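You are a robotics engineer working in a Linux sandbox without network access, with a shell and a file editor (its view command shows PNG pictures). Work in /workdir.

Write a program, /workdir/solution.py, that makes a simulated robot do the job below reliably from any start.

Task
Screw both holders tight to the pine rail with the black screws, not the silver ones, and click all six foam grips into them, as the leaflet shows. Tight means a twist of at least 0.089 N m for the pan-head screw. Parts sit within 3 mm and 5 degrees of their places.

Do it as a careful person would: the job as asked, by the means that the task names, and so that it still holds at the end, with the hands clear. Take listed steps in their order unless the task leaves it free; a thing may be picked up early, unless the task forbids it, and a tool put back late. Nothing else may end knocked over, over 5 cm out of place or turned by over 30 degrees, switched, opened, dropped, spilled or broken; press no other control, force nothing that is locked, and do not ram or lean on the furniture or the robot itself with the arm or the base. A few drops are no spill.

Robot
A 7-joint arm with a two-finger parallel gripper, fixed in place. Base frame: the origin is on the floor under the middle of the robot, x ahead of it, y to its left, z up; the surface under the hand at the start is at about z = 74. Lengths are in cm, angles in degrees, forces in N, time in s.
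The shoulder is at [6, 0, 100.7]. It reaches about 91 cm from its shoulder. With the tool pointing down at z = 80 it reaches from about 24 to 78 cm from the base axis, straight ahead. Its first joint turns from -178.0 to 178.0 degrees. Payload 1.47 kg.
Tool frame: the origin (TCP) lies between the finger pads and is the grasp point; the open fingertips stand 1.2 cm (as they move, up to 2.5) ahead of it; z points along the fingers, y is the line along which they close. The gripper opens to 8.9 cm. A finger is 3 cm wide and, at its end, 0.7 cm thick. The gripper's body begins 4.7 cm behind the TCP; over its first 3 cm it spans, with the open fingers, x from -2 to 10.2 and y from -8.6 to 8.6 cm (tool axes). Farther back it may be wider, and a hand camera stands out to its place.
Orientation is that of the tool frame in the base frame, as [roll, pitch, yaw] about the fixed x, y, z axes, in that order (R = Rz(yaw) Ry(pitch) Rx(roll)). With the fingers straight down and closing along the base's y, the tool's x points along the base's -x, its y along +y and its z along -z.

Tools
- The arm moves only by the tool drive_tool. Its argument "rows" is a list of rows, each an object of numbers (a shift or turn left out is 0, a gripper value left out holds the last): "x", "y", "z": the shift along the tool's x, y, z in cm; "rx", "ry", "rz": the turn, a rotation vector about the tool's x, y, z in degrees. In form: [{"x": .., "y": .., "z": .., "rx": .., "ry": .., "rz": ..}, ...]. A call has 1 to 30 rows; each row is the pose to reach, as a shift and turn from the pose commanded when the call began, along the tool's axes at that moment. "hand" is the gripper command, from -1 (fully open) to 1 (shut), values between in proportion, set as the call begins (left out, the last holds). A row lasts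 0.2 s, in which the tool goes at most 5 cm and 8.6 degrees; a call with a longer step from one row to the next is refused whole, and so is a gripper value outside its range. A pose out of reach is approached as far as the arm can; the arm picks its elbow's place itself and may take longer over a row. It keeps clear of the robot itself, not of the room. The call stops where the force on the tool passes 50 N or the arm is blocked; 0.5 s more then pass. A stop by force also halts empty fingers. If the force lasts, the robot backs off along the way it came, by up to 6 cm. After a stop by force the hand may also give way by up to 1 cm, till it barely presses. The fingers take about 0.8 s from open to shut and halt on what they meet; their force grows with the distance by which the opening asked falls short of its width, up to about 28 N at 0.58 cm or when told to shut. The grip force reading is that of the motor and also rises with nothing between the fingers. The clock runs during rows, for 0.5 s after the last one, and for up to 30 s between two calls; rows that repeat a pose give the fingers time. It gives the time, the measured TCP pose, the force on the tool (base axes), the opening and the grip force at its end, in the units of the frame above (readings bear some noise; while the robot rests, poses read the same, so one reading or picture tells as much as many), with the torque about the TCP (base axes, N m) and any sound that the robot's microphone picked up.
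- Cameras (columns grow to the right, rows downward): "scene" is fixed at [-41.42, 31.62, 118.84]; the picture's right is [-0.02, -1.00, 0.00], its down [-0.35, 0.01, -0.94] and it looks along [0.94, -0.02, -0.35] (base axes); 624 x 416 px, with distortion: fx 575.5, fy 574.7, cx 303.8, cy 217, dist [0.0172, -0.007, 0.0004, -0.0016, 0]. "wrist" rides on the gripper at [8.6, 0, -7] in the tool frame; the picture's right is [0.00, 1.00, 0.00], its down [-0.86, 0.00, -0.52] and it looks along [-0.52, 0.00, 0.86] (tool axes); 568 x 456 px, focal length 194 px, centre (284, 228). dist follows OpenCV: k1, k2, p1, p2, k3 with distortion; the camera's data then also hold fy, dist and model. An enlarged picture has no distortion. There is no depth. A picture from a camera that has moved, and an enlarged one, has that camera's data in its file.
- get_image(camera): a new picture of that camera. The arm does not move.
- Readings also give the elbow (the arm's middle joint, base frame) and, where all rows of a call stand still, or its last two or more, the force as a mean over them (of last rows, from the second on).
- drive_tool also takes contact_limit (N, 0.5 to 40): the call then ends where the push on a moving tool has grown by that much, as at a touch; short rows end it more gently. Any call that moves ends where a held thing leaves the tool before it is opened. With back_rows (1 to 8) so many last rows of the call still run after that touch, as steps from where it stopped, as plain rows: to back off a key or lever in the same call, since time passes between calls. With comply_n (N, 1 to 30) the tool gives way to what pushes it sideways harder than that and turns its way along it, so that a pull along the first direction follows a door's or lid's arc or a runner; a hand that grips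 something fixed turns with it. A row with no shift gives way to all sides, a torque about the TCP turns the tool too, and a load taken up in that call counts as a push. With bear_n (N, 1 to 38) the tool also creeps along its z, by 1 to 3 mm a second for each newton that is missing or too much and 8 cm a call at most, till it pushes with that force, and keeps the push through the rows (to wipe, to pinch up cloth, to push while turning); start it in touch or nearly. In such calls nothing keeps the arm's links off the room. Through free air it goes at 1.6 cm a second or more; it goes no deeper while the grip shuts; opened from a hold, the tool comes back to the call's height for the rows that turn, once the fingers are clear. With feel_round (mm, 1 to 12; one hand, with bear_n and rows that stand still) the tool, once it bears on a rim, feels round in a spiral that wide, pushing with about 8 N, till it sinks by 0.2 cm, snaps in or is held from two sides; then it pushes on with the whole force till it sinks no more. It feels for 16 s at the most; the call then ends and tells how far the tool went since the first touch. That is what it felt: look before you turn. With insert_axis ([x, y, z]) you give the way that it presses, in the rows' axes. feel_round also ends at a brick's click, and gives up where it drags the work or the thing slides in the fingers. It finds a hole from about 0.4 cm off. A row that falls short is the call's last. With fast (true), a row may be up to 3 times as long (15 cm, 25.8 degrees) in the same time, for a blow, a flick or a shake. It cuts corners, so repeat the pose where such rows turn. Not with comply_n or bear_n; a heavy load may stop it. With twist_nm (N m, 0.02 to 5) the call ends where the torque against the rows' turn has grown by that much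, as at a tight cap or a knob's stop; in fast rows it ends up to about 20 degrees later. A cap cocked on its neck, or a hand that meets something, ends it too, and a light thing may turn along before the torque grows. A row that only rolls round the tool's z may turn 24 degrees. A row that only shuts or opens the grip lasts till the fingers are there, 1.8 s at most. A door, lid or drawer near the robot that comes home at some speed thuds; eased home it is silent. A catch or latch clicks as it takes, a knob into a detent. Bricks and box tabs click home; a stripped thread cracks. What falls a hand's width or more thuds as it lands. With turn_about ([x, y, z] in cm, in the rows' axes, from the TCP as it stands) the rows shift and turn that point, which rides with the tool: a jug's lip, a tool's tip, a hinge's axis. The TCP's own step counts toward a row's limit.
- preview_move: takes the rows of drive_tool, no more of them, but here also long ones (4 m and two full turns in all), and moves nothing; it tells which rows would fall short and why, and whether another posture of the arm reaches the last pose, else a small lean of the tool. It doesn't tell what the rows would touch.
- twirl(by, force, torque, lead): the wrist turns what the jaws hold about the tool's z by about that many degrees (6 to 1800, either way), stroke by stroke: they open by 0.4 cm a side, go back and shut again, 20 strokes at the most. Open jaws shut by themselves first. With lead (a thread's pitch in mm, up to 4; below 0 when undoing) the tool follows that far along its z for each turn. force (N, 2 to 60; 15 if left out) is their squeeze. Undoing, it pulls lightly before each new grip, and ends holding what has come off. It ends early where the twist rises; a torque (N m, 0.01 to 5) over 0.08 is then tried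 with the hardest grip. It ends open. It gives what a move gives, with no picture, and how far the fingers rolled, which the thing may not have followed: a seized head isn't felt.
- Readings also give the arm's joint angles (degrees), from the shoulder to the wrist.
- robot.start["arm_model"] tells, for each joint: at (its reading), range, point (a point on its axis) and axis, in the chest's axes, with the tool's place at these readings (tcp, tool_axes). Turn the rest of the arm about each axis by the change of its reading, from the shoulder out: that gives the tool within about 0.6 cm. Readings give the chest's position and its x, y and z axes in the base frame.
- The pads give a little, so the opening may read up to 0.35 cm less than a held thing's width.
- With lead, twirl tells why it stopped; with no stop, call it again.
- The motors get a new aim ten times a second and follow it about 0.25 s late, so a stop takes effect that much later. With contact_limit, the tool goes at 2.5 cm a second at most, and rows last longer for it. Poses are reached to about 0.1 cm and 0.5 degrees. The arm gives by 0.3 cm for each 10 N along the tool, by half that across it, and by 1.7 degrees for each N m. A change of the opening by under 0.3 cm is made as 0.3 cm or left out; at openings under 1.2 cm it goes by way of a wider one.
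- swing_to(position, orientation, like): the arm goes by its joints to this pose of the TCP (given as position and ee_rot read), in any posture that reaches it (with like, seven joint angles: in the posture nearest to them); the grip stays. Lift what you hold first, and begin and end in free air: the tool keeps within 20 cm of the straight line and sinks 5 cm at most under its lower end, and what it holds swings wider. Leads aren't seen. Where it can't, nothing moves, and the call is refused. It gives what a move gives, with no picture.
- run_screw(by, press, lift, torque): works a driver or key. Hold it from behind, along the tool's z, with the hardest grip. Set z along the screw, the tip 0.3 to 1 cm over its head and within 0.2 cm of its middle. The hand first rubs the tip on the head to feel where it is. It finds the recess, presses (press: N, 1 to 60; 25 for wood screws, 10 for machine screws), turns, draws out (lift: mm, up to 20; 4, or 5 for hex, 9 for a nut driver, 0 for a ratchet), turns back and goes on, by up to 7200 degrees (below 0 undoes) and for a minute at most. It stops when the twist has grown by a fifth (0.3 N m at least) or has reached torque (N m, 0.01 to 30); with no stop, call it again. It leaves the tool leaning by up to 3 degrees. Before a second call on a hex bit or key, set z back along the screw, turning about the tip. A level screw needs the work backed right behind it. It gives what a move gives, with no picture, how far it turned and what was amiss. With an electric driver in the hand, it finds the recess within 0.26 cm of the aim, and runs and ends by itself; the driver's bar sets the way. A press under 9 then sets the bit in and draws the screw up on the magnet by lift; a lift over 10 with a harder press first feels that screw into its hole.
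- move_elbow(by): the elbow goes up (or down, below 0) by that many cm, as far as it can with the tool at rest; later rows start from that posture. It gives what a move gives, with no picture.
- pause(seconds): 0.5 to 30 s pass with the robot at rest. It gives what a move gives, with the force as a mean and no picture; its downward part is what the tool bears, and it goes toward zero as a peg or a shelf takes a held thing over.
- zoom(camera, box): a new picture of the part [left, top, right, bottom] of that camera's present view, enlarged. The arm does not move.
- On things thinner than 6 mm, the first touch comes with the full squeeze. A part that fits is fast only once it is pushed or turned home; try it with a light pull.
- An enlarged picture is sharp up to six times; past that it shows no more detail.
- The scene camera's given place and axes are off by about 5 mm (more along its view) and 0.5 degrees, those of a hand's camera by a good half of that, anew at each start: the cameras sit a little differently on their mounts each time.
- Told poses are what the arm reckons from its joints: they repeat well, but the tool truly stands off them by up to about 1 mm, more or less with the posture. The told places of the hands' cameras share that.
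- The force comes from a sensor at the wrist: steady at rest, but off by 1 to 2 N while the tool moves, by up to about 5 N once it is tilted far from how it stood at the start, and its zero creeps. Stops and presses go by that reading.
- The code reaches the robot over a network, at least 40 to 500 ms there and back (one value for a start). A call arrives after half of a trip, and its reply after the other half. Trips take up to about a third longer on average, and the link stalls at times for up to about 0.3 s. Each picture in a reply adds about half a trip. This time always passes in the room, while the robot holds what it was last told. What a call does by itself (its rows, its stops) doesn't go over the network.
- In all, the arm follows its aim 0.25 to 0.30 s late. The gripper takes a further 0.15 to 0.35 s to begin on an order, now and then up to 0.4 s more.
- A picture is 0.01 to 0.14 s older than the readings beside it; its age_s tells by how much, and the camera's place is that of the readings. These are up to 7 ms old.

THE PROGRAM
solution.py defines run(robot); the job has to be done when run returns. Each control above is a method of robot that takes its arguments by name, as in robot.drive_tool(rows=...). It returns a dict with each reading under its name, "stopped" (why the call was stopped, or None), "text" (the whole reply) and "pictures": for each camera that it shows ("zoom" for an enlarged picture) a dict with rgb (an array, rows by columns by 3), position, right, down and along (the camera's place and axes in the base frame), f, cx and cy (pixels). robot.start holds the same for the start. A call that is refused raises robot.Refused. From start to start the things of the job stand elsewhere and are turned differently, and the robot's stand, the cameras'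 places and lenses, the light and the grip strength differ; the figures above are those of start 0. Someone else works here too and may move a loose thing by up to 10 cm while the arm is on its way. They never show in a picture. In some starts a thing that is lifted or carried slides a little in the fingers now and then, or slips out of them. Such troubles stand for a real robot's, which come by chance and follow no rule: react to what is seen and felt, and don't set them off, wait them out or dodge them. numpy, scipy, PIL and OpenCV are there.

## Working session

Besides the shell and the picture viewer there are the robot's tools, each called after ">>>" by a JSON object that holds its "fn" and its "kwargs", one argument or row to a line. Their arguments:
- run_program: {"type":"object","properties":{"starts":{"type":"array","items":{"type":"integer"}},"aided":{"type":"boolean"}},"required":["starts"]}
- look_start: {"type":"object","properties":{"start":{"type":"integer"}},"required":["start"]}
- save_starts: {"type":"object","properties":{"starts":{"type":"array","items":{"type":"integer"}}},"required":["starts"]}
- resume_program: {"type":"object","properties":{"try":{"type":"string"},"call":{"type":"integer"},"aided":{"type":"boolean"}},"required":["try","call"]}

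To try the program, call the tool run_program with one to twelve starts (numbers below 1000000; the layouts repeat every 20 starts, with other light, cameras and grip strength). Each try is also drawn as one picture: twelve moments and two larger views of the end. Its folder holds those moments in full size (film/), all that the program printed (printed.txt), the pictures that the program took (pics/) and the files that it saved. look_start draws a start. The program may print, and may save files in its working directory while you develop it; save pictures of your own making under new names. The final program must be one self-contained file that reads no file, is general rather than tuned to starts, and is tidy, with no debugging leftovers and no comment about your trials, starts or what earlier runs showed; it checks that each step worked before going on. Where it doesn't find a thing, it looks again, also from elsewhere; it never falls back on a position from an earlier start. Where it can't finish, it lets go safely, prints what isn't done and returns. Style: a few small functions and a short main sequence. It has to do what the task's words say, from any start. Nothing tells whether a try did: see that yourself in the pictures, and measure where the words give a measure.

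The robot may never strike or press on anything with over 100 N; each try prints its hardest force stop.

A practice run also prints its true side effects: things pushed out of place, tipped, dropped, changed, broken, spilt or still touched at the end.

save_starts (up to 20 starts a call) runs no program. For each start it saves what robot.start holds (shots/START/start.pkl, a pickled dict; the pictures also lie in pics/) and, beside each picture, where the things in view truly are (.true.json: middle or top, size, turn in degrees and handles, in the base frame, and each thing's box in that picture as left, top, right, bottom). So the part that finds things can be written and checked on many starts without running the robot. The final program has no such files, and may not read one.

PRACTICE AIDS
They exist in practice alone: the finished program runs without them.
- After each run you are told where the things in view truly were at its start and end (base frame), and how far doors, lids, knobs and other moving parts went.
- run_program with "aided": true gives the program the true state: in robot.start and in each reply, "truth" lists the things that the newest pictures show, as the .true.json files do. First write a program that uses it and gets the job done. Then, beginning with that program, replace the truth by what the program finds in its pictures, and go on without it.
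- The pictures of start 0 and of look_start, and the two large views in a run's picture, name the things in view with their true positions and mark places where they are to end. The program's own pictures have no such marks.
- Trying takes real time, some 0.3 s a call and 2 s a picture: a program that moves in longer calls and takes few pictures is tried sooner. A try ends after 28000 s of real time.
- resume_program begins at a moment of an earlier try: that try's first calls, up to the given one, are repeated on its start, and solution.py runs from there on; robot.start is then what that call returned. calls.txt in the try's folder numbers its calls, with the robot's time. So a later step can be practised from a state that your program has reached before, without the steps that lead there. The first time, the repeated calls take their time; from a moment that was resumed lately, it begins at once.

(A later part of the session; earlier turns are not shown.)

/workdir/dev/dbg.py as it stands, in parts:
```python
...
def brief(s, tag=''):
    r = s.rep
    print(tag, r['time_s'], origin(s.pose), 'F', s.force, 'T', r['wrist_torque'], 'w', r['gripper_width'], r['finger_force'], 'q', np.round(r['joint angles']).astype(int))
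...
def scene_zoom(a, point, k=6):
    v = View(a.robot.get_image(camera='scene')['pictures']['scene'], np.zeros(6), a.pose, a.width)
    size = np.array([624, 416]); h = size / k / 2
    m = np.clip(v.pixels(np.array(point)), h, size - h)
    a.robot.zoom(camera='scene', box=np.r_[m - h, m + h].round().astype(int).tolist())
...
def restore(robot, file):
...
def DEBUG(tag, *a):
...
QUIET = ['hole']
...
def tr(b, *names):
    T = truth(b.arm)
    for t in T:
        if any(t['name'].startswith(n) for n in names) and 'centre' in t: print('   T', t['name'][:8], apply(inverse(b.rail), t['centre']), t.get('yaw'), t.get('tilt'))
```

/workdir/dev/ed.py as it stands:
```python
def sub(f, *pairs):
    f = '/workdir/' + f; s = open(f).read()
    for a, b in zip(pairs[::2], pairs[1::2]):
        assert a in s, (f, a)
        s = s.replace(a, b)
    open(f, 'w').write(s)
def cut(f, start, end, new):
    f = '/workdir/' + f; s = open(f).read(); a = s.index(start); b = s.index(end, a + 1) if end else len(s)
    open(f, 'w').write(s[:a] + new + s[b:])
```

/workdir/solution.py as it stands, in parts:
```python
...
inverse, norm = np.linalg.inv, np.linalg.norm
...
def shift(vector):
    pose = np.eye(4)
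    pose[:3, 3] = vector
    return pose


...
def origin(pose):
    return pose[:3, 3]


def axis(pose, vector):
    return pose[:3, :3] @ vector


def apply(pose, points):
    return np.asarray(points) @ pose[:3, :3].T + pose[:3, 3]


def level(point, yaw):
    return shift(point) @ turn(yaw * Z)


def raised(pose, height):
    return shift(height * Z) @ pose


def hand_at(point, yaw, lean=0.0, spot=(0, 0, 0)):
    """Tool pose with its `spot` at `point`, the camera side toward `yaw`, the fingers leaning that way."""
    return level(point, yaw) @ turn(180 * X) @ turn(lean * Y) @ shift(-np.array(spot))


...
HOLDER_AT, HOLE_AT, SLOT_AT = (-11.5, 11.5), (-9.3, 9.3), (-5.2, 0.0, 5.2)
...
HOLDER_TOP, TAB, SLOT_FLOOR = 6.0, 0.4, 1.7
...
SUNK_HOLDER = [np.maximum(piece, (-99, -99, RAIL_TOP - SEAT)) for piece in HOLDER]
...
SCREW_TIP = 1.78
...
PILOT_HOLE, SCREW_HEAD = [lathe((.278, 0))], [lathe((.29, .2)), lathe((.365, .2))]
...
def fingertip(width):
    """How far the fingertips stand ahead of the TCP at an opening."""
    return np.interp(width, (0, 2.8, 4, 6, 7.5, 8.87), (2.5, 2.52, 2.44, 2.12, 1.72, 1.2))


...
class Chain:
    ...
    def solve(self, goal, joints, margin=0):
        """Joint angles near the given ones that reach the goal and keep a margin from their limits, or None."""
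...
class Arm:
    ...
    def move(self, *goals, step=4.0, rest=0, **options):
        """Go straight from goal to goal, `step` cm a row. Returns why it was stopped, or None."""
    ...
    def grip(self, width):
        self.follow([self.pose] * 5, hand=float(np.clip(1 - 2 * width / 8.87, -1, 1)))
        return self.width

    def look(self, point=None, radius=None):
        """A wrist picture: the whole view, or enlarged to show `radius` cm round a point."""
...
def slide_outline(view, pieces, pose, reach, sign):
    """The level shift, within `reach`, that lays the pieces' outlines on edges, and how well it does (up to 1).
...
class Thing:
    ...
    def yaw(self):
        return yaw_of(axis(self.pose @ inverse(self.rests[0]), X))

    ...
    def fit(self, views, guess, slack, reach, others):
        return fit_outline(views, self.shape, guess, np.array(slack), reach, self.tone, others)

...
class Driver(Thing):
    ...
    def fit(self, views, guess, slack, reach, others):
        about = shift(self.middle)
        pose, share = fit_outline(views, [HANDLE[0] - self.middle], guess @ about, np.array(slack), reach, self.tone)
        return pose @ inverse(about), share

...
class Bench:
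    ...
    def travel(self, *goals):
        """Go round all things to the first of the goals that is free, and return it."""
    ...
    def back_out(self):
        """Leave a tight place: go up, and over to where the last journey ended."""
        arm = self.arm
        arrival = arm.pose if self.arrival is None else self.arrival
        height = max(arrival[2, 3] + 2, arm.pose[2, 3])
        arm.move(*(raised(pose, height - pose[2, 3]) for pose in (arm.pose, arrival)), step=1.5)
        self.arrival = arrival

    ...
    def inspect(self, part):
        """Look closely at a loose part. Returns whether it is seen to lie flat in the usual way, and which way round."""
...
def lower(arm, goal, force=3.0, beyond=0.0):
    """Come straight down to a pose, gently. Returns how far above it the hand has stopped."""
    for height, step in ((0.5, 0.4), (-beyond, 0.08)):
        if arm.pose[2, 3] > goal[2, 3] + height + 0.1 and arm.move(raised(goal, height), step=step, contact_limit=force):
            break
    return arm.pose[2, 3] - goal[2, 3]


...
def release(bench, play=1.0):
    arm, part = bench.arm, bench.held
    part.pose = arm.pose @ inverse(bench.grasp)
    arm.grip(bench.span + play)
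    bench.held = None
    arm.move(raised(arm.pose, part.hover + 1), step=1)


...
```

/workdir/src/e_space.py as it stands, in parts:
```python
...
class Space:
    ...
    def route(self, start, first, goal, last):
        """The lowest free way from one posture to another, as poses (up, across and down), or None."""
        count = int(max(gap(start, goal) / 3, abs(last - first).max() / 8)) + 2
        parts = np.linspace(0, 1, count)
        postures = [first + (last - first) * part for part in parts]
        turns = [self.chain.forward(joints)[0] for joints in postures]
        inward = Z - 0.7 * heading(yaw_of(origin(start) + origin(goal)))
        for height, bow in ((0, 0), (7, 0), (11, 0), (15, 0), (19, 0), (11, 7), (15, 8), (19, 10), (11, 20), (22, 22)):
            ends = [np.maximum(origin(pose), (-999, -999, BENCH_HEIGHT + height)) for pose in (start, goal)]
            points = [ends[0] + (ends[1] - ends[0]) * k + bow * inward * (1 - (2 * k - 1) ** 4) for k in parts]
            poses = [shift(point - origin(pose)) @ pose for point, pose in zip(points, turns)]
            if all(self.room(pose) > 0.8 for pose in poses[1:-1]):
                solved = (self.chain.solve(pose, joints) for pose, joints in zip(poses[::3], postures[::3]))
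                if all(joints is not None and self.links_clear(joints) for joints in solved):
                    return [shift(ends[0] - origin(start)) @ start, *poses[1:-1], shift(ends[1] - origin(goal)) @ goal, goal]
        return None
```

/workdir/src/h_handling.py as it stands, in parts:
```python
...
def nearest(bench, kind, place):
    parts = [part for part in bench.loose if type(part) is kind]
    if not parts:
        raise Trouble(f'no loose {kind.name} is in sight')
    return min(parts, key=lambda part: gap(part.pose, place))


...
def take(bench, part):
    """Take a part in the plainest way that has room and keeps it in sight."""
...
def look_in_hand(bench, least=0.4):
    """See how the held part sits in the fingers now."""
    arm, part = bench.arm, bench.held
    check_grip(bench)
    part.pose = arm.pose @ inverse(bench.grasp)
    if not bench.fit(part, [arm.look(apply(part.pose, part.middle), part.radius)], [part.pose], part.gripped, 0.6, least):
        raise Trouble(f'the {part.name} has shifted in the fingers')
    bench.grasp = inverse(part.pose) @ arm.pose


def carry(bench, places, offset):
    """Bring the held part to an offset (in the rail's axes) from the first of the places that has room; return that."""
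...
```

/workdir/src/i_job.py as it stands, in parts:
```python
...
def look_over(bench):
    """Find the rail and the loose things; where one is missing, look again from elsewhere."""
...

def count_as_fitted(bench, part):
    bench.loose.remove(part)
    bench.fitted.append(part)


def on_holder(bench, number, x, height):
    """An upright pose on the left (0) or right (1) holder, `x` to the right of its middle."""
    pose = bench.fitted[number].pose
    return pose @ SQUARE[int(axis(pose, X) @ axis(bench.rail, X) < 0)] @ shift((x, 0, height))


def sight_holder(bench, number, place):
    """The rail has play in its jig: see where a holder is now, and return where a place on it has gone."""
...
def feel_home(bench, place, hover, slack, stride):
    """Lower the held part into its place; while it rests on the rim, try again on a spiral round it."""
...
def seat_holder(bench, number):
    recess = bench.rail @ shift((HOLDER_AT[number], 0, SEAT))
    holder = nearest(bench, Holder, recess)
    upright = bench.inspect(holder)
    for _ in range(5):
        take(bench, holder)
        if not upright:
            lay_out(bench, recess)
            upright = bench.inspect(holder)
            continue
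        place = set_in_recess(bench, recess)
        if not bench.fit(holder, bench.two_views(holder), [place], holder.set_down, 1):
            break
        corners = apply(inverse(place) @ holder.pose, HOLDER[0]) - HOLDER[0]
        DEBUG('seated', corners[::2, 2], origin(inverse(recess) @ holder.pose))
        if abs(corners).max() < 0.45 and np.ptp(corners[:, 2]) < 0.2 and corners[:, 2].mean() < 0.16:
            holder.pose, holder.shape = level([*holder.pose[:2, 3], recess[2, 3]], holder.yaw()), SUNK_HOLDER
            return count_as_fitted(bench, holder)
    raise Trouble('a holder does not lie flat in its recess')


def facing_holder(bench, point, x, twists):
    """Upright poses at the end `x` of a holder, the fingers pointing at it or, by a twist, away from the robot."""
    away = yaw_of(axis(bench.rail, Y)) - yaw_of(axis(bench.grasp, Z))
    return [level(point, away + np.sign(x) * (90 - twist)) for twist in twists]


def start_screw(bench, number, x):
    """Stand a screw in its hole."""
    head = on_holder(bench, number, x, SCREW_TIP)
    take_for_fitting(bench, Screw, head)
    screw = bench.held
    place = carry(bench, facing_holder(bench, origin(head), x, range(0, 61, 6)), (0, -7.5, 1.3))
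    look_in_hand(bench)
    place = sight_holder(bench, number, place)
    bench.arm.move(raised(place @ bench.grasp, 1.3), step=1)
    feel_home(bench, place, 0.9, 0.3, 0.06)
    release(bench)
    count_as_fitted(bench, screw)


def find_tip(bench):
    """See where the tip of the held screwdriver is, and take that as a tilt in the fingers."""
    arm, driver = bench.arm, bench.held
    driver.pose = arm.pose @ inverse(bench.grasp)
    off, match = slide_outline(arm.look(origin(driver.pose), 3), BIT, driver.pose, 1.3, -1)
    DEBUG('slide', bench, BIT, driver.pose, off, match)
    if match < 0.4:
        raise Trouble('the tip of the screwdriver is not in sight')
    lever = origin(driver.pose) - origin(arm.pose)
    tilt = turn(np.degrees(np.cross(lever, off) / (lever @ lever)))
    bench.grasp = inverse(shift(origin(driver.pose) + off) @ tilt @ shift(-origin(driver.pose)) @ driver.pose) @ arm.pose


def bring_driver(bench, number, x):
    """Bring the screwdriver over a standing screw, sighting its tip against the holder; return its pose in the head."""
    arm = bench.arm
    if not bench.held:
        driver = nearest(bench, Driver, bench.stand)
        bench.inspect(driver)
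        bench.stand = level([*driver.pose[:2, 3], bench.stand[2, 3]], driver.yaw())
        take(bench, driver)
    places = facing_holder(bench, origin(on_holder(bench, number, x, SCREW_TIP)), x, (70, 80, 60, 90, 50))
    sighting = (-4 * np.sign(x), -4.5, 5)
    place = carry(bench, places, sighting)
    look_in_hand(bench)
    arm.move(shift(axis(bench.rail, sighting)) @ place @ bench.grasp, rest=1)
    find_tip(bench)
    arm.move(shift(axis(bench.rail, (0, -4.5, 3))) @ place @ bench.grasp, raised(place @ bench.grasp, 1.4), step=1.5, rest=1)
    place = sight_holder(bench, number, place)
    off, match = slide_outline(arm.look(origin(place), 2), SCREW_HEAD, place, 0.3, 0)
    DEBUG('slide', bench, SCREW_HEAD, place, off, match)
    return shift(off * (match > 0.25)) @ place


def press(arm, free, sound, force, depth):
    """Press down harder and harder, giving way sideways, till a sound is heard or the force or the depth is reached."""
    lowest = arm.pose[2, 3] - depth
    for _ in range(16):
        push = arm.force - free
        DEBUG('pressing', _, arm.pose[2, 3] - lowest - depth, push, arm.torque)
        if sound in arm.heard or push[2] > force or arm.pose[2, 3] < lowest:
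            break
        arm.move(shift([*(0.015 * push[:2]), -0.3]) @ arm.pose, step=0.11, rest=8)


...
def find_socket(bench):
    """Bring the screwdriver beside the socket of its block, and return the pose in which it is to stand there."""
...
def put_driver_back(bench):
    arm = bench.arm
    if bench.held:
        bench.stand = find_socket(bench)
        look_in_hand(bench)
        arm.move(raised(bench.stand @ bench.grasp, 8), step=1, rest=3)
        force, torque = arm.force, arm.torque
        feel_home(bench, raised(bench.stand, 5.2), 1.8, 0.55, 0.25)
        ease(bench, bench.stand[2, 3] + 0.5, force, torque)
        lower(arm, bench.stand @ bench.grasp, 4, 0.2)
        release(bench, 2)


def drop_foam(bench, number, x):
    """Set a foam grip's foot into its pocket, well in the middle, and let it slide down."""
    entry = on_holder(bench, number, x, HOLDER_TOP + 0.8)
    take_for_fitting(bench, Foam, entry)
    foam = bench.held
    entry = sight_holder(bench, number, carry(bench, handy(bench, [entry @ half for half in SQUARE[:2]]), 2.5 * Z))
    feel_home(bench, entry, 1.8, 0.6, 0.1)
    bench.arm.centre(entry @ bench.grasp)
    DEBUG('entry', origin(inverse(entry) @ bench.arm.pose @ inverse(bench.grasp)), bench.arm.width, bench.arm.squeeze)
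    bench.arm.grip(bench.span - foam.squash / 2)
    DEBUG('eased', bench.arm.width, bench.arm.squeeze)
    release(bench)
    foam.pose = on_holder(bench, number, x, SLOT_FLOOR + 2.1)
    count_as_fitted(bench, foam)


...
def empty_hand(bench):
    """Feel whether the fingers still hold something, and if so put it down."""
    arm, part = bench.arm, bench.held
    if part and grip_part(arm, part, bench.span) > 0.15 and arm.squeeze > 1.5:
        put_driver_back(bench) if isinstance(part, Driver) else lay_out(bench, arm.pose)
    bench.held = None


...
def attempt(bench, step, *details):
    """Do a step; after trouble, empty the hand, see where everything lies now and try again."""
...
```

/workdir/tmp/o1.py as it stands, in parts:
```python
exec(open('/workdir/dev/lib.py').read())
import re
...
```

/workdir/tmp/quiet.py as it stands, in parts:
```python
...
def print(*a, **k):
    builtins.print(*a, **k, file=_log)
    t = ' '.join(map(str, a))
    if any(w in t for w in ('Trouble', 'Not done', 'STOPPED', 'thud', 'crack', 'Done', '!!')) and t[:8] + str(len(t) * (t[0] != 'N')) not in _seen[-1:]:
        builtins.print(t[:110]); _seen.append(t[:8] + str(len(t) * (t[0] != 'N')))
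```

```bash
cd /workdir && cat > tmp/e.py <<'E'
import sys; sys.path.insert(0,'/workdir/dev')
from ed import *
sub('src/e_space.py', "solved = (self.chain.solve(pose, joints) for pose, joints in zip(poses[::3], postures[::3]))",
    "solved = (self.chain.solve(pose, joints, 3) for pose, joints in zip(poses[1::2], postures[1::2]))")
sub('src/h_handling.py', """    if not bench.fit(part, [arm.look(apply(part.pose, part.middle), part.radius)], [part.pose], part.gripped, 0.6, least):
""", """    view = arm.look(apply(part.pose, part.middle), part.radius)
    if not any(bench.fit(part, [view], [part.pose], part.gripped, reach, least) for reach in (0.6, 2)):
""")
cut('src/i_job.py', 'def bring_driver(', 'def press(', '''def sight_driver(bench, number, x):
    """See how the screwdriver sits in the fingers, its tip before a holder's dark side. Returns its place on a screw there."""
    places = facing_holder(bench, origin(on_holder(bench, number, x, SCREW_TIP)), x, (70, 80, 60, 90, 50))
    sighting = (-4 * np.sign(x), -4.5, 5)
    place = carry(bench, places, sighting)
    look_in_hand(bench, 0.5)
    bench.arm.move(shift(axis(bench.rail, sighting)) @ place @ bench.grasp, rest=1)
    find_tip(bench)
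    return place


def bring_driver(bench, number, x):
    """Bring the screwdriver over a standing screw, and return its pose in the screw's head."""
    arm = bench.arm
    if not bench.held:
        driver = nearest(bench, Driver, bench.stand)
        bench.inspect(driver)
        bench.stand = level([*driver.pose[:2, 3], bench.stand[2, 3]], driver.yaw())
        take(bench, driver)
    place = sight_driver(bench, number, x)
    arm.move(shift(axis(bench.rail, (0, -4.5, 3))) @ place @ bench.grasp, raised(place @ bench.grasp, 1.4), step=1.5, rest=1)
    place = sight_holder(bench, number, place)
    off, match = slide_outline(arm.look(origin(place), 2), SCREW_HEAD, place, 0.3, 0)
    DEBUG('slide', bench, SCREW_HEAD, place, off, match)
    return shift(off * (match > 0.25)) @ place


''')
sub('src/i_job.py', """        bench.stand = find_socket(bench)
        look_in_hand(bench)
""", """        sight_driver(bench, 1, HOLE_AT[1])
        bench.stand = find_socket(bench)
""")
E
python tmp/e.py; cat tmp/t.py | head -30; cat > tmp/t.py <<'E'
import glob
QUIET += ['pressing', 'ease']
def run(robot):
    b = restore(robot, '/workdir/runs/062_start32/stage477.pkl')
    attempt(b, drive_screw, 0, 9.3)
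    attempt(b, put_driver_back)
    tr(b, 'electric')
E
cat src/*.py dev/dbg.py tmp/t.py > solution.py
```

```text
def run(robot):
    if robot.start['position'][2] < 90:
        b = restore(robot, '/workdir/runs/062_start29/pose0263.pkl'); b.held=None
        tr(b, 'pan'); print(origin(inverse(b.rail)@on_holder(b,0,9.3,SCREW_TIP)))
        b.arm.grip(6)
        for n,x in ((0,9.3),(0,-9.3),(1,-9.3)):
            h=on_holder(b,n,x,SCREW_TIP)
            b.travel(*[hand_at(origin(h), yaw_of(axis(b.rail,Y))+d, 60, (8.6 - 0.19 * 18, 0, 0.98 * 18 - 7)) for d in (0,15,-15)])
            overlay(f'st{n}{x}', keep(f'st{n}{x}', b.arm.look(origin(h), 3)), (SCREW, h))
    else:
        b = restore(robot, '/workdir/runs/062_start29/survey0659.pkl')
        print(b.arm.joints, b.arm.chain.posture(b.arm.pose))
        f=b.arm.follow
        def g(poses, **o):
            r=f(poses, **o); print(b.arm.joints, [l for l in b.arm.rep['text'].splitlines() if 'short' in l or 'row' in l]); return r
        b.arm.follow=g
        try: b.inspect(nearest(b, Screw, b.rail))
        except Trouble as e: print(e)
```

>>> {"fn": "resume_program", "kwargs": {
  "try": "062_start32",
  "call": 480,
  "aided": true
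}}

```text
start 32: the program ran to its end; ended at 792 s after 47 calls; force stops 0; side effects: none; picture: runs/066_start32/film.png
truly, at the start (base frame, cm): three-slot holder middle [33.5, 29.8, 77.0], turned 64.0 degrees; three-slot holder middle [43.5, 20.1, 77.0], turned -147.0 degrees; foam grip middle [17.5, 65.0, 75.3], turned -100.0 degrees; foam grip middle [18.6, 37.7, 75.3], turned -66.0 degrees; foam grip middle [27.5, 46.1, 75.3], turned -49.0 degrees; foam grip middle [45.1, 57.0, 75.3], turned 72.0 degrees; foam grip middle [16.6, 45.7, 75.3], turned -115.0 degrees; foam grip middle [20.3, 78.7, 75.3], turned -137.0 degrees; rack top rail middle [49.0, 38.7, 75.9], turned -45.0 degrees; boxed screw middle [12.7, 52.0, 74.7], turned -147.0 degrees; boxed screw middle [10.8, 50.0, 74.7], turned 85.0 degrees; screw carton middle [10.1, 52.1, 74.8], turned -41.0 degrees; boxed screw middle [9.5, 54.3, 74.7], turned -88.0 degrees; boxed screw middle [7.9, 52.6, 74.7], turned -102.0 degrees
truly, at the end (base frame, cm): three-slot holder middle [40.8, 46.7, 80.5], turned 135.0 degrees; three-slot holder middle [57.1, 30.5, 80.5], turned -45.0 degrees; foam grip middle [17.5, 65.0, 75.3], turned -100.0 degrees; foam grip middle [18.6, 37.7, 75.3], turned -66.0 degrees; foam grip middle [27.5, 46.1, 75.3], turned -49.0 degrees; foam grip middle [45.1, 57.0, 75.3], turned 72.0 degrees; foam grip middle [16.6, 45.7, 75.3], turned -115.0 degrees; foam grip middle [20.3, 78.7, 75.3], turned -137.0 degrees; pan-head screw middle [63.7, 23.9, 78.5], turned -107.0 degrees; pan-head screw middle [50.5, 37.1, 78.5], turned 77.0 degrees; electric cross screwdriver middle [73.8, 13.0, 89.9], turned -55.0 degrees; way bar (green end pushed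 in: it drives in; red: o middle [73.5, 12.8, 84.8], slid to 0.5 (shut -0.5, open 0.5); electric cross screwdriver shaft middle [73.9, 13.1, 79.5], turned to -4419.7 degrees (shut 0.0, open 360.0); tool block middle [74.0, 13.1, 77.5], turned -56.0 degrees; screw block middle [62.1, 4.4, 75.1], turned -45.0 degrees; rack top rail middle [49.0, 38.6, 75.9], turned -45.0 degrees
truly, parts that move: way bar (green end pushed in: it drives in; red: o slides from -5 (shut) to 5 (open) mm: 5 at the start, 5 to 5 on the way, 5 at the end; electric cross screwdriver shaft turns from 0 (shut) to 360 (open) degrees: 0 at the start, -4419.7 to 0 on the way, -4419.7 at the end
  fit 2 screwd H 0.28 [-0.08  0.58 -0.57] [2. 0. 0.] err [ 0.11 -0.28  0.37] tilt 8
  fit 2 screwd H 0.58 [-0.09  1.43 -0.97] [4. 0. 0.] err [-0.03  0.13 -0.05] tilt 8
  tip0004 [0.44 1.  ] 0.7
  fit 6 holder 1 0.61 [-0.04 -0.01  0.  ] [0. 0. 0.] err [-0.06 -0.02 -0.04] tilt 0
  head0007 [0.1  0.08] 0.47
  touch 0.18 [0.03 0.02 0.18]
    16 heard: click
  press -1.22 [-1.13 -0.58  9.64] 0.47
  fit 24 screwd H 0.89 [0.   0.18 0.08] [1. 0. 0.] err [-0.04  0.15 -0.06] tilt 1
  tip0026 [-0.14 -0.24] 0.72
  socket [-0.02  0.04  0.  ] 0.75
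  home 0 [0.02 0.01] -0.2
   T electric [35.73 -0.63 15.94] -55.0 1
   T electric [35.73 -0.49  5.54] None None
```

```bash
cd /workdir && cat > tmp/e.py <<'E'
import sys; sys.path.insert(0,'/workdir/dev')
from ed import *
sub('src/i_job.py', "BIT, driver.pose, 1.3, -1)", "BIT, driver.pose, 1.8, -1)",
'def start_screw(', '''def brush_tab(bench, number, x):
    """Sweep a dropped screw off a holder's dark tab, to where it can be seen. Returns False if it stands in the hole."""
    arm, hole = bench.arm, on_holder(bench, number, x, TAB + 0.25)
    bench.held = None
    bench.back_out()
    behind = raised(bench.travel(*(hole @ hand_at((x / 25, 3.3, 2), yaw, 0, 2.5 * Z) for yaw in (0, 180))), -2)
    lower(arm, behind)
    stopped = arm.move(shift(axis(hole, -4.8 * Y)) @ behind, step=0.15, contact_limit=3)
    DEBUG('brush', origin(inverse(hole) @ arm.pose), stopped)
    bench.back_out()
    return not stopped


def start_screw(''',
"""    feel_home(bench, place, 0.9, 0.3, 0.06)
    release(bench)
    count_as_fitted(bench, screw)
""", """    try:
        feel_home(bench, place, 0.9, 0.3, 0.06)
        release(bench)
    except Trouble:
        if bench.arm.width > 0.15 or brush_tab(bench, number, x):
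            raise
    count_as_fitted(bench, screw, place)
""",
"""def count_as_fitted(bench, part):
""", """def count_as_fitted(bench, part, pose):
    part.pose = pose
""",
"""            holder.pose, holder.shape = level([*holder.pose[:2, 3], recess[2, 3]], holder.yaw()), SUNK_HOLDER
            return count_as_fitted(bench, holder)
""", """            holder.shape = SUNK_HOLDER
            return count_as_fitted(bench, holder, level([*holder.pose[:2, 3], recess[2, 3]], holder.yaw()))
""",
"""    foam.pose = on_holder(bench, number, x, SLOT_FLOOR + 2.1)
    count_as_fitted(bench, foam)
""", """    count_as_fitted(bench, foam, on_holder(bench, number, x, SLOT_FLOOR + 2.1))
""")
E
python tmp/e.py; cat > tmp/t.py <<'E'
import glob
QUIET += ['pressing', 'ease', 'scores', 'lowered']
def run(robot):
    b = restore(robot, '/workdir/runs/062_start29/pose0263.pkl')
    tr(b, 'pan')
    print(brush_tab(b, 0, 9.3))
    tr(b, 'pan')
    print(brush_tab(b, 0, -9.3))
    tr(b, 'pan')
    look_over(b)
    attempt(b, start_screw, 0, 9.3)
    tr(b, 'pan')
E
cat src/*.py dev/dbg.py tmp/t.py > solution.py
```

```text
(no output)
```

>>> {"fn": "resume_program", "kwargs": {
  "try": "062_start29",
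  "call": 267,
  "aided": true
}}

```text
start 29: the program ran to its end; ended at 2078 s after 1408 calls; force stops 0; side effects: hr screw1 is still touched; picture: runs/067_start29/film.png
truly, at the start (base frame, cm): three-slot holder middle [21.8, 35.4, 77.0], turned 120.0 degrees; three-slot holder middle [53.0, 2.9, 77.0], turned -33.0 degrees; foam grip middle [18.8, 55.4, 75.3], turned -64.0 degrees; foam grip middle [19.3, 68.5, 75.3], turned 152.0 degrees; foam grip middle [27.0, 81.7, 75.3], turned -75.0 degrees; foam grip middle [31.5, 76.1, 75.3], turned -17.0 degrees; foam grip middle [12.9, 62.9, 75.3], turned -56.0 degrees; foam grip middle [8.2, 68.7, 75.3], turned 26.0 degrees; pan-head screw middle [43.3, 27.8, 74.3], turned 177.0 degrees; pan-head screw middle [42.4, 21.6, 74.3], turned -77.0 degrees; rack top rail middle [45.5, 42.2, 75.9], turned -45.0 degrees; boxed screw middle [9.1, 55.5, 74.7], turned -147.0 degrees; leaflet middle [55.0, 61.2, 87.3], turned -45.0 degrees; boxed screw middle [7.2, 53.6, 74.7], turned 85.0 degrees; screw carton middle [6.6, 55.6, 74.8], turned -41.0 degrees; boxed screw middle [6.0, 57.9, 74.7], turned -88.0 degrees
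truly, at the end (base frame, cm): three-slot holder middle [37.4, 50.2, 80.5], turned 135.0 degrees; three-slot holder middle [53.7, 33.9, 80.5], turned -45.0 degrees; foam grip middle [18.8, 55.4, 75.3], turned -64.0 degrees; foam grip middle [19.3, 68.5, 75.3], turned 152.0 degrees; foam grip middle [27.0, 81.7, 75.3], turned -75.0 degrees; foam grip middle [31.5, 76.1, 75.3], turned -17.0 degrees; foam grip middle [12.9, 62.9, 75.3], turned -56.0 degrees; foam grip middle [8.2, 68.7, 75.3], turned 26.0 degrees; pan-head screw middle [43.9, 43.5, 79.4], turned -47.0 degrees; pan-head screw middle [30.9, 56.9, 78.5], turned 151.0 degrees; pan-head screw middle [44.0, 43.6, 77.4], turned -135.0 degrees; rack top rail middle [45.5, 42.2, 75.9], turned -45.0 degrees; leaflet middle [55.0, 61.2, 87.3], turned -45.0 degrees; electric cross screwdriver shaft middle [73.0, 20.2, 79.5], turned to 0.0 degrees (shut 0.0, open 360.0); tool block middle [73.0, 20.2, 77.5], turned -22.0 degrees; way bar (green end pushed in: it drives in; red: o middle [72.8, 19.7, 84.8], slid to 0.5 (shut -0.5, open 0.5)
truly, parts that move: way bar (green end pushed in: it drives in; red: o slides from -5 (shut) to 5 (open) mm: 5 at the start, 5 to 5 on the way, 5 at the end; electric cross screwdriver shaft turns from 0 (shut) to 360 (open) degrees: 0 at the start, 0 to 0 on the way, 0 at the end
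82
  home 3 [ 0.1  -0.13] 0.84
  home 4 [0.08 0.03] 0.79
  home 5 [-0.11 -0.03] 0.81
  home 6 [ 0.16 -0.03] 0.9
  home 7 [-0.09  0.05] 0.85
  home 8 [-0.   -0.14] 0.85
  home 9 [0.13 0.14] 0.92
  home 10 [-0.18 -0.1 ] 0.81
  home 11 [ 0.1  -0.14] 0.87
  home 12 [0.03 0.18] 0.93
  home 13 [-0.12 -0.25] 0.9
  home 14 [ 0.25 -0.02] 0.9
  home 15 [-0.2   0.12] 0.91
Trouble: the screw does not sink into its place.
survey 1222 leafle -7,10; screwd 35,4; holder ; foam g -41,15 -37,0 -45,-8 -34,14 -38,-8 -28,-10; screw 1,-14 48,-10 15,21;
  fit 1229 screw 2 0.94 [-0.26 -0.07 -1.35] [-176.    0.   28.] err [-0.01 -0.06  0.08] tilt 81
  fit 1233 screw 1 0.94 [ 0.01 -0.    0.04] [-0. -0.  0.] err [-0.05 -0.05  0.08] tilt 81
  fit 1241 screw H 0.75 [-0.01  0.    0.03] [1. 0. 0.] err [0.06 0.02 0.07] tilt 2
  fit 1242 holder 1 0.89 [ 0.   -0.02  0.  ] [ 0.  0. -0.] err [ 0.07 -0.06 -0.02] tilt 0
  home 0 [ 0.06 -0.07] 0.84
  home 1 [0.07 0.05] 0.85
  home 2 [-0.1  -0.03] 0.87
  home 3 [ 0.1  -0.16] 0.86
  home 4 [0.03 0.02] 0.85
  home 5 [-0.05 -0.02] 0.82
  home 6 [ 0.12 -0.13] 0.81
  home 7 [-0.07  0.11] 0.93
  home 8 [-0.01 -0.19] 0.86
  home 9 [0.12 0.05] 0.94
  home 10 [-0.12 -0.08] 0.87
  home 11 [ 0.16 -0.24] 0.86
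  home 12 [0.05 0.13] 0.87
  home 13 [-0.12 -0.14] 0.89
  home 14 [ 0.16 -0.06] 0.82
  home 15 [-0.22  0.21] 0.95
Trouble: the screw does not sink into its place.
survey 1336 leafle -7,10; screwd 35,4; holder ; foam g -41,15 -37,0 -45,-8 -34,14 -38,-8 -28,-10; screw 1,-14 48,-10 14,23;
  fit 1343 screw 2 0.93 [-0.22 -0.13 -1.3 ] [-178.    0.   28.] err [-0.02 -0.04  0.05] tilt 81
  fit 1347 screw 1 0.83 [-0.   -0.03 -0.  ] [-0. -0.  0.] err [-0.02 -0.01  0.05] tilt 81
  fit 1355 screw H 0.66 [-0.01  0.    0.07] [ 1.  1. -0.] err [ 0.01 -0.03  0.09] tilt 1
  fit 1356 holder 1 0.9 [ 0.03 -0.01  0.  ] [0. 0. 0.] err [ 0.04 -0.05 -0.02] tilt 0
  home 0 [0.07 0.02] 0.9
  home 1 [ 0.06 -0.03] 0.87
  home 2 [-0.05 -0.01] 0.86
  home 3 [ 0.02 -0.14] 0.85
  home 4 [0.05 0.05] 0.85
  home 5 [-0.15 -0.13] 0.92
  home 6 [ 0.14 -0.08] 0.85
  home 7 [-0.08  0.04] 0.86
  home 8 [-0.   -0.18] 0.88
  home 9 [0.12 0.1 ] 0.85
  home 10 [-0.16 -0.06] 0.87
  home 11 [ 0.12 -0.18] 0.87
  home 12 [0.01 0.1 ] 0.89
  home 13 [-0.16 -0.13] 0.87
  home 14 [ 0.26 -0.02] 0.95
  home 15 [-0.16  0.12] 0.89
Trouble: the screw does not sink into its place.
   T pan-head [-1.98 -0.18  5.42] -47.0 3
   T pan-head [-20.65   0.11   4.52] 151.0 0
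   T pan-head [-1.98 -0.04  3.42] -135.0 0
```

```bash
cd /workdir; grep -v "  home" runs/067_start29/printed.txt | cut -c1-170 | head -24; head -20 runs/067_start29/trace.txt | cut -c1-150
```

```text
   T pan-head [-20.65  -0.03   4.52] 151.0 0
   T pan-head [-1.84  0.67  4.32] -148.0 76
  brush [0.38 2.26 2.6 ] stopped in row 10: the force on the tool changed by as much as was asked; the commanded pose now lies on the row's line, as far along as the tool
False
   T pan-head [-20.65  -0.03   4.52] 151.0 0
   T pan-head [-1.91  0.6   4.32] 174.0 76
  brush [-0.43  1.78  2.45] stopped in row 12: the force on the tool changed by as much as was asked; the commanded pose now lies on the row's line, as far along as the t
False
   T pan-head [-20.65  -0.03   4.52] 151.0 0
   T pan-head [-1.84  0.53  4.32] 177.0 76
survey 57 leafle -7,10; screwd 35,4; holder ; foam g -41,15 -37,0 -45,-8 -34,14 -38,-8 -28,-10; screw 48,-10 21,-13 15,27;
  fit 65 screw 2 0.71 [-0.25  0.07 -1.35] [-171.    0.   27.] err [-0.06 -0.02  0.06] tilt 81
  fit 69 screw 1 0.79 [-0.   -0.   -0.01] [-0.  0.  0.] err [-0.05 -0.01  0.06] tilt 81
  fit 77 screw H 0.68 [-0.01 -0.    0.04] [1. 1. 0.] err [0.03 0.03 0.07] tilt 2
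  fit 78 holder 1 0.91 [-0.23  0.06  0.  ] [ 0.  0. -0.] err [ 0.02  0.01 -0.02] tilt 0
Trouble: the screw does not sink into its place.
survey 173 leafle -7,10; screwd 35,4; holder ; foam g -41,15 -37,0 -45,-8 -34,14 -38,-8 -28,-10; screw 48,-10 1,-14 14,26;
  fit 182 screw 2 0.94 [-0.28 -0.06 -1.36] [177.  -0. -28.] err [-0.03 -0.02  0.1 ] tilt 81
  fit 186 screw 1 0.89 [ 0.   -0.    0.03] [-0. -0.  0.] err [-0.06 -0.01  0.1 ] tilt 81
  fit 194 screw H 0.83 [-0.01 -0.    0.02] [0. 1. 0.] err [ 0.04 -0.06  0.02] tilt 0
  fit 195 holder 1 0.9 [ 0.01 -0.11  0.  ] [ 0.  0. -0.] err [ 0.08 -0.09 -0.02] tilt 0
Trouble: the screw does not sink into its place.
survey 290 leafle -7,10; screwd 35,4; holder ; foam g -41,15 -37,0 -45,-8 -34,14 -38,-8 -28,-10; screw 1,-14 48,-10 15,27;
  fit 297 screw 2 0.78 [-0.22 -0.09 -1.32] [-178.    0.   28.] err [-0.02 -0.    0.05] tilt 81
2 drive 383.5 n8 h c p[39.27, 36.8, 84.24] F[0.1, 0.2, 0.0] w0.0 f22.9 
3 drive 384.7 n3 h c p[39.3, 36.76, 89.06] F[0.3, 0.6, 0.0] w0.0 f22.4 
4 drive 386.4 n6 h c p[46.32, 45.81, 89.0] F[0.3, 0.3, 0.1] w0.0 f23.2 
5 drive 387.6 n3 h c p[46.38, 45.83, 82.65] F[0.0, 0.5, 0.1] w0.0 f22.3 
6 drive 389.0 n4 h c3.0 p[46.33, 45.79, 81.07] F[0.0, 0.3, 0.1] w0.0 f22.7 
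7 drive 390.8 n6 h c3.0 p[46.4, 45.75, 80.69] F[0.1, 0.4, 0.1] w0.0 f22.5 
8 drive 393.3 n30 h c3 p[45.64, 45.05, 80.73] F[0.8, 1.3, 0.2] w0.0 f23.0 stopped in row 10: the force on the tool changed b
9 drive 394.7 n4 h c p[46.39, 45.7, 84.57] F[0.2, 0.4, 0.2] w0.0 f23.0 
11 drive 395.8 n2 h c p[46.43, 45.79, 84.67] F[0.0, 0.1, 0.0] w0.0 f23.0 
12 drive 396.9 n3 h c p[46.38, 45.91, 89.09] F[0.1, 0.5, -0.1] w0.0 f22.8 
13 drive 399.3 n8 h c p[32.63, 59.46, 88.86] F[0.2, 0.2, 0.0] w0.0 f23.0 
14 drive 400.4 n3 h c p[32.77, 59.45, 82.65] F[0.0, 0.1, -0.2] w0.0 f22.4 
15 drive 401.8 n4 h c3.0 p[32.75, 59.41, 81.12] F[0.1, 0.4, 0.1] w0.0 f22.6 
16 drive 403.8 n7 h c3.0 p[32.63, 59.49, 80.67] F[0.2, 0.3, 0.0] w0.0 f22.5 
17 drive 406.8 n30 h c3 p[31.58, 58.44, 80.58] F[0.5, 0.7, -0.3] w0.0 f22.6 stopped in row 12: the force on the tool changed b
18 drive 408.4 n5 h c p[32.69, 59.37, 84.6] F[0.2, 0.2, -0.1] w0.0 f22.1 
20 drive 409.7 n3 h c p[32.69, 59.41, 89.12] F[0.1, 0.3, 0.1] w0.0 f22.7 
21 drive 414.7 n22 h c p[54.56, 6.45, 106.06] F[0.3, 0.5, 0.0] w0.0 f23.2 
22 drive 415.7 n2 h c p[54.67, 6.65, 106.37] F[0.2, 0.4, 0.2] w0.0 f22.6 
25 drive 417.9 n7 h c p[41.85, 17.9, 106.41] F[0.1, 0.3, 0.1] w0.0 f23.0 
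```

```bash
cd /workdir && cat > tmp/e.py <<'E'
import sys; sys.path.insert(0,'/workdir/dev')
from ed import *
cut('src/i_job.py', 'def brush_tab(', 'def start_screw(', '''def brush_tab(bench, number, x):
    """Sweep a dropped screw off a holder's dark tab, to where it can be seen. Returns False if it stands in the hole."""
    arm, hole = bench.arm, on_holder(bench, number, x, TAB + 0.25)
    bench.held = None
    for side in (1, -1):
        bench.back_out()
        start = raised(bench.travel(*(hole @ hand_at((x / 25, 3.3 * side, 2), yaw, 0, 2.5 * Z) for yaw in (0, 180))), -2)
        lower(arm, start)
        if not arm.move(shift(axis(hole, -4.6 * side * Y)) @ start, step=0.15, contact_limit=3):
            return True
    bench.back_out()
    return False


''')
E
python tmp/e.py; cat > tmp/t.py <<'E'
import glob
QUIET += ['pressing', 'ease', 'scores', 'lowered', 'home', 'fit']
def run(robot):
    b = restore(robot, '/workdir/runs/062_start29/pose0263.pkl')
    tr(b, 'pan')
    print(brush_tab(b, 0, 9.3))
    tr(b, 'pan')
    print(brush_tab(b, 0, -9.3))
    tr(b, 'pan')
    look_over(b)
    try: start_screw(b, 0, 9.3)
    except Trouble as e: print(e)
    tr(b, 'pan')
E
cat src/*.py dev/dbg.py tmp/t.py > solution.py
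```

```text
(no output)
```

>>> {"fn": "resume_program", "kwargs": {
  "try": "062_start29",
  "call": 267,
  "aided": true
}}

```text
start 29: the program ran to its end; ended at 560 s after 145 calls; force stops 0; side effects: hr screw1 is still touched; picture: runs/068_start29/film.png
truly, at the start (base frame, cm): three-slot holder middle [21.8, 35.4, 77.0], turned 120.0 degrees; three-slot holder middle [53.0, 2.9, 77.0], turned -33.0 degrees; foam grip middle [18.8, 55.4, 75.3], turned -64.0 degrees; foam grip middle [19.3, 68.5, 75.3], turned 152.0 degrees; foam grip middle [27.0, 81.7, 75.3], turned -75.0 degrees; foam grip middle [31.5, 76.1, 75.3], turned -17.0 degrees; foam grip middle [12.9, 62.9, 75.3], turned -56.0 degrees; foam grip middle [8.2, 68.7, 75.3], turned 26.0 degrees; pan-head screw middle [43.3, 27.8, 74.3], turned 177.0 degrees; pan-head screw middle [42.4, 21.6, 74.3], turned -77.0 degrees; rack top rail middle [45.5, 42.2, 75.9], turned -45.0 degrees; boxed screw middle [9.1, 55.5, 74.7], turned -147.0 degrees; leaflet middle [55.0, 61.2, 87.3], turned -45.0 degrees; boxed screw middle [7.2, 53.6, 74.7], turned 85.0 degrees; screw carton middle [6.6, 55.6, 74.8], turned -41.0 degrees; boxed screw middle [6.0, 57.9, 74.7], turned -88.0 degrees
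truly, at the end (base frame, cm): three-slot holder middle [37.4, 50.4, 80.5], turned 135.0 degrees; three-slot holder middle [53.7, 34.0, 80.5], turned -45.0 degrees; foam grip middle [18.8, 55.4, 75.3], turned -64.0 degrees; foam grip middle [19.3, 68.5, 75.3], turned 152.0 degrees; foam grip middle [27.0, 81.7, 75.3], turned -75.0 degrees; foam grip middle [31.5, 76.1, 75.3], turned -17.0 degrees; foam grip middle [12.9, 62.9, 75.3], turned -56.0 degrees; foam grip middle [8.2, 68.7, 75.3], turned 26.0 degrees; pan-head screw middle [43.9, 43.4, 79.4], turned -48.0 degrees; pan-head screw middle [30.9, 56.9, 78.5], turned 151.0 degrees; pan-head screw middle [44.0, 44.1, 78.2], turned 141.0 degrees; rack top rail middle [45.5, 42.2, 75.9], turned -45.0 degrees; leaflet middle [55.0, 61.2, 87.3], turned -45.0 degrees; electric cross screwdriver shaft middle [73.0, 20.2, 79.5], turned to 0.0 degrees (shut 0.0, open 360.0); tool block middle [73.0, 20.2, 77.5], turned -22.0 degrees; way bar (green end pushed in: it drives in; red: o middle [72.8, 19.7, 84.8], slid to 0.5 (shut -0.5, open 0.5)
truly, parts that move: electric cross screwdriver shaft turns from 0 (shut) to 360 (open) degrees: 0 at the start, 0 to 0 on the way, 0 at the end; way bar (green end pushed in: it drives in; red: o slides from -5 (shut) to 5 (open) mm: 5 at the start, 5 to 5 on the way, 5 at the end
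   T pan-head [-20.65  -0.03   4.52] 151.0 0
False
   T pan-head [-20.65  -0.03   4.52] 151.0 0
   T pan-head [-1.98  0.81  4.32] 172.0 78
False
   T pan-head [-20.65   0.11   4.52] 151.0 0
survey 70 leafle -7,10; screwd 35,4; holder ; foam g -41,15 -37,0 -45,-8 -34,14 -38,-8 -28,-10; screw 48,-10 21,-13 15,21;
the screw does not sink into its place
   T pan-head [-1.91 -0.25  5.42] -48.0 7
   T pan-head [-20.65   0.11   4.52] 151.0 0
   T pan-head [-2.34  0.32  4.22] 141.0 27
```

```bash
cd /workdir && sed -n 5,22p runs/068_start29/trace.txt | cut -c1-120; cat > tmp/t.py <<'E'
import glob
QUIET += ['pressing', 'ease', 'scores', 'lowered', 'home', 'fit']
def run(robot):
    b = bench = restore(robot, '/workdir/runs/062_start29/pose0263.pkl')
    x = 9.3
    arm, hole = bench.arm, on_holder(bench, 0, x, TAB + 0.25)
    bench.held = None
    bench.back_out()
    scene_zoom(arm, origin(hole), 16)
    start = raised(bench.travel(*(hole @ hand_at((x / 25, -3.3, 2), yaw, 0, 2.5 * Z) for yaw in (0, 180))), -2)
    lower(arm, start)
    for v in np.arange(1.5, 4.7, .4):
        arm.move(shift(axis(hole, v * Y)) @ start, step=0.15, rest=2)
        print(origin(inverse(hole) @ arm.pose), arm.force)
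        if norm(arm.force) > 15: break
    bench.back_out()
    arm.grip(5)
    tr(b, 'pan')
E
cat src/*.py dev/dbg.py tmp/t.py > solution.py
```

```text
6 drive 389.0 n4 h c3.0 p[46.4, 45.77, 81.23] F[0.3, 0.1, -0.1] w0.0 f22.8 
7 drive 391.2 n8 h c3.0 p[46.41, 45.76, 80.61] F[0.2, 0.1, 0.3] w0.0 f22.9 
8 drive 393.7 n30 h c3 p[45.63, 45.12, 80.65] F[1.0, 1.7, 0.4] w0.0 f22.5 stopped in row 10: the force on the tool chang
9 drive 395.0 n4 h c p[46.4, 45.73, 84.62] F[0.3, 0.5, 0.0] w0.0 f22.7 
10 drive 396.2 n3 h c p[46.39, 45.77, 89.01] F[0.1, 0.4, 0.0] w0.0 f22.5 
11 drive 397.6 n4 h c p[41.67, 41.06, 88.96] F[0.3, 0.6, -0.1] w0.0 f22.7 
12 drive 398.8 n3 h c p[41.73, 41.12, 82.63] F[0.0, 0.4, 0.0] w0.0 f22.8 
13 drive 400.1 n4 h c3.0 p[41.75, 41.19, 81.11] F[0.3, 0.4, 0.3] w0.0 f22.8 
14 drive 402.3 n7 h c3.0 p[41.78, 41.07, 80.67] F[0.9, 0.1, 0.3] w0.0 f22.9 
15 drive 407.7 n30 h c3 p[43.89, 43.45, 80.77] F[-0.2, 0.1, 2.1] w0.0 f22.0 stopped in row 24: the force on the tool cha
16 drive 409.4 n6 h c p[41.68, 41.07, 84.48] F[0.2, 0.4, -0.3] w0.0 f23.0 
18 drive 410.5 n2 h c p[41.69, 41.14, 84.61] F[0.3, 0.3, 0.0] w0.0 f23.0 
19 drive 411.7 n3 h c p[41.71, 41.18, 89.02] F[0.2, 0.4, -0.1] w0.0 f22.6 
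20 drive 413.9 n8 h c p[32.65, 59.47, 88.95] F[-0.1, 0.2, 0.1] w0.0 f22.6 
21 drive 415.1 n3 h c p[32.73, 59.45, 82.6] F[0.3, 0.7, 0.2] w0.0 f22.6 
22 drive 416.4 n4 h c3.0 p[32.71, 59.45, 81.12] F[0.2, 0.5, 0.1] w0.0 f22.9 
23 drive 418.4 n7 h c3.0 p[32.73, 59.47, 80.72] F[0.2, 0.6, 0.3] w0.0 f22.4 
24 drive 421.6 n30 h c3 p[31.62, 58.4, 80.68] F[0.8, 0.9, -0.3] w0.0 f22.4 stopped in row 13: the force on the tool chan
```

>>> {"fn": "resume_program", "kwargs": {
  "try": "062_start29",
  "call": 267,
  "aided": true
}}

```text
start 29: the program ran to its end; ended at 409 s after 21 calls; force stops 0; side effects: none; picture: runs/069_start29/film.png
truly, at the start (base frame, cm): three-slot holder middle [21.8, 35.4, 77.0], turned 120.0 degrees; three-slot holder middle [53.0, 2.9, 77.0], turned -33.0 degrees; foam grip middle [18.8, 55.4, 75.3], turned -64.0 degrees; foam grip middle [19.3, 68.5, 75.3], turned 152.0 degrees; foam grip middle [27.0, 81.7, 75.3], turned -75.0 degrees; foam grip middle [31.5, 76.1, 75.3], turned -17.0 degrees; foam grip middle [12.9, 62.9, 75.3], turned -56.0 degrees; foam grip middle [8.2, 68.7, 75.3], turned 26.0 degrees; pan-head screw middle [43.3, 27.8, 74.3], turned 177.0 degrees; pan-head screw middle [42.4, 21.6, 74.3], turned -77.0 degrees; rack top rail middle [45.5, 42.2, 75.9], turned -45.0 degrees; boxed screw middle [9.1, 55.5, 74.7], turned -147.0 degrees; leaflet middle [55.0, 61.2, 87.3], turned -45.0 degrees; boxed screw middle [7.2, 53.6, 74.7], turned 85.0 degrees; screw carton middle [6.6, 55.6, 74.8], turned -41.0 degrees; boxed screw middle [6.0, 57.9, 74.7], turned -88.0 degrees
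truly, at the end (base frame, cm): three-slot holder middle [37.4, 50.2, 80.5], turned 135.0 degrees; three-slot holder middle [53.7, 33.9, 80.5], turned -45.0 degrees; foam grip middle [18.8, 55.4, 75.3], turned -64.0 degrees; foam grip middle [19.3, 68.5, 75.3], turned 152.0 degrees; foam grip middle [27.0, 81.7, 75.3], turned -75.0 degrees; foam grip middle [31.5, 76.1, 75.3], turned -17.0 degrees; foam grip middle [12.9, 62.9, 75.3], turned -56.0 degrees; foam grip middle [8.2, 68.7, 75.3], turned 26.0 degrees; pan-head screw middle [30.8, 56.8, 78.5], turned 151.0 degrees; pan-head screw middle [45.0, 44.5, 78.2], turned 135.0 degrees; rack top rail middle [45.5, 42.1, 75.9], turned -45.0 degrees; leaflet middle [55.0, 61.2, 87.3], turned -45.0 degrees; boxed screw middle [9.1, 55.5, 74.7], turned -147.0 degrees; way bar (green end pushed in: it drives in; red: o middle [72.8, 19.7, 84.8], slid to 0.5 (shut -0.5, open 0.5); electric cross screwdriver shaft middle [73.0, 20.2, 79.5], turned to 0.0 degrees (shut 0.0, open 360.0); boxed screw middle [7.2, 53.6, 74.7], turned 85.0 degrees
truly, parts that move: electric cross screwdriver shaft turns from 0 (shut) to 360 (open) degrees: 0 at the start, 0 to 0 on the way, 0 at the end; way bar (green end pushed in: it drives in; red: o slides from -5 (shut) to 5 (open) mm: 5 at the start, 5 to 5 on the way, 5 at the end
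[ 0.41 -1.78  2.55] [ 0.17  0.3  -0.01]
[ 0.34 -1.46  2.53] [0.08 0.35 0.15]
[ 0.38 -0.99  2.49] [0.24 0.31 0.01]
[ 0.36 -0.56  2.49] [0.24 0.44 0.14]
[ 0.34 -0.29  2.56] [-0.81 -1.19  2.05]
[0.38 0.32 2.64] [-1.07 -0.45  4.62]
[0.42 0.62 2.66] [-1.74 -1.63  6.87]
[0.33 1.03 2.67] [-2.31 -2.43  9.51]
   T pan-head [-20.65  -0.03   4.52] 151.0 0
   T pan-head [-1.91  1.31  4.22] 135.0 88
```

```bash
cd /workdir && cat > tmp/e.py <<'E'
import sys; sys.path.insert(0,'/workdir/dev')
from ed import *
cut('src/i_job.py', 'def brush_tab(', 'def start_screw(', '''def gather_screw(bench, number, x):
    """Pinch up a screw that has left the fingers over a holder's dark tab, where it cannot be seen."""
    arm, spot = bench.arm, on_holder(bench, number, x + 0.3 * np.sign(x), TAB)
    screw, bench.held = bench.held, None
    bench.back_out()
    arm.grip(5.5)
    over = bench.travel(*(spot @ hand_at(3 * Z, yaw, 0, fingertip(0) * Z) for yaw in (0, 180)))
    lower(arm, raised(over, -3))
    bench.span = arm.grip(0)
    bench.held, bench.grasp = screw, inverse(spot @ screw.rests[0]) @ arm.pose


''')
sub('src/i_job.py', """        release(bench)
    except Trouble:
        if bench.arm.width > 0.15 or brush_tab(bench, number, x):
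            raise
""", """    except Trouble:
        if bench.arm.width < 0.15:
            gather_screw(bench, number, x)
        raise
    release(bench)
""")
E
python tmp/e.py; cat > tmp/t.py <<'E'
import glob
QUIET += ['pressing', 'ease', 'scores', 'lowered', 'home', 'fit']
def run(robot):
    b = restore(robot, '/workdir/runs/062_start29/pose0263.pkl')
    gather_screw(b, 0, 9.3); b.arm.brief()
    b.back_out(); b.arm.brief()
    tr(b, 'pan')
    empty_hand(b)
    tr(b, 'pan')
    look_over(b)
    try: start_screw(b, 0, 9.3)
    except Trouble as e: print(e)
    tr(b, 'pan')
    b.held = b.fitted.pop(); b.loose.append(b.held)
    gather_screw(b, 0, 9.3); b.arm.brief()
    b.back_out(); b.arm.brief()
    empty_hand(b)
    tr(b, 'pan')
E
cat src/*.py dev/dbg.py tmp/t.py > solution.py
```

```text
(no output)
```

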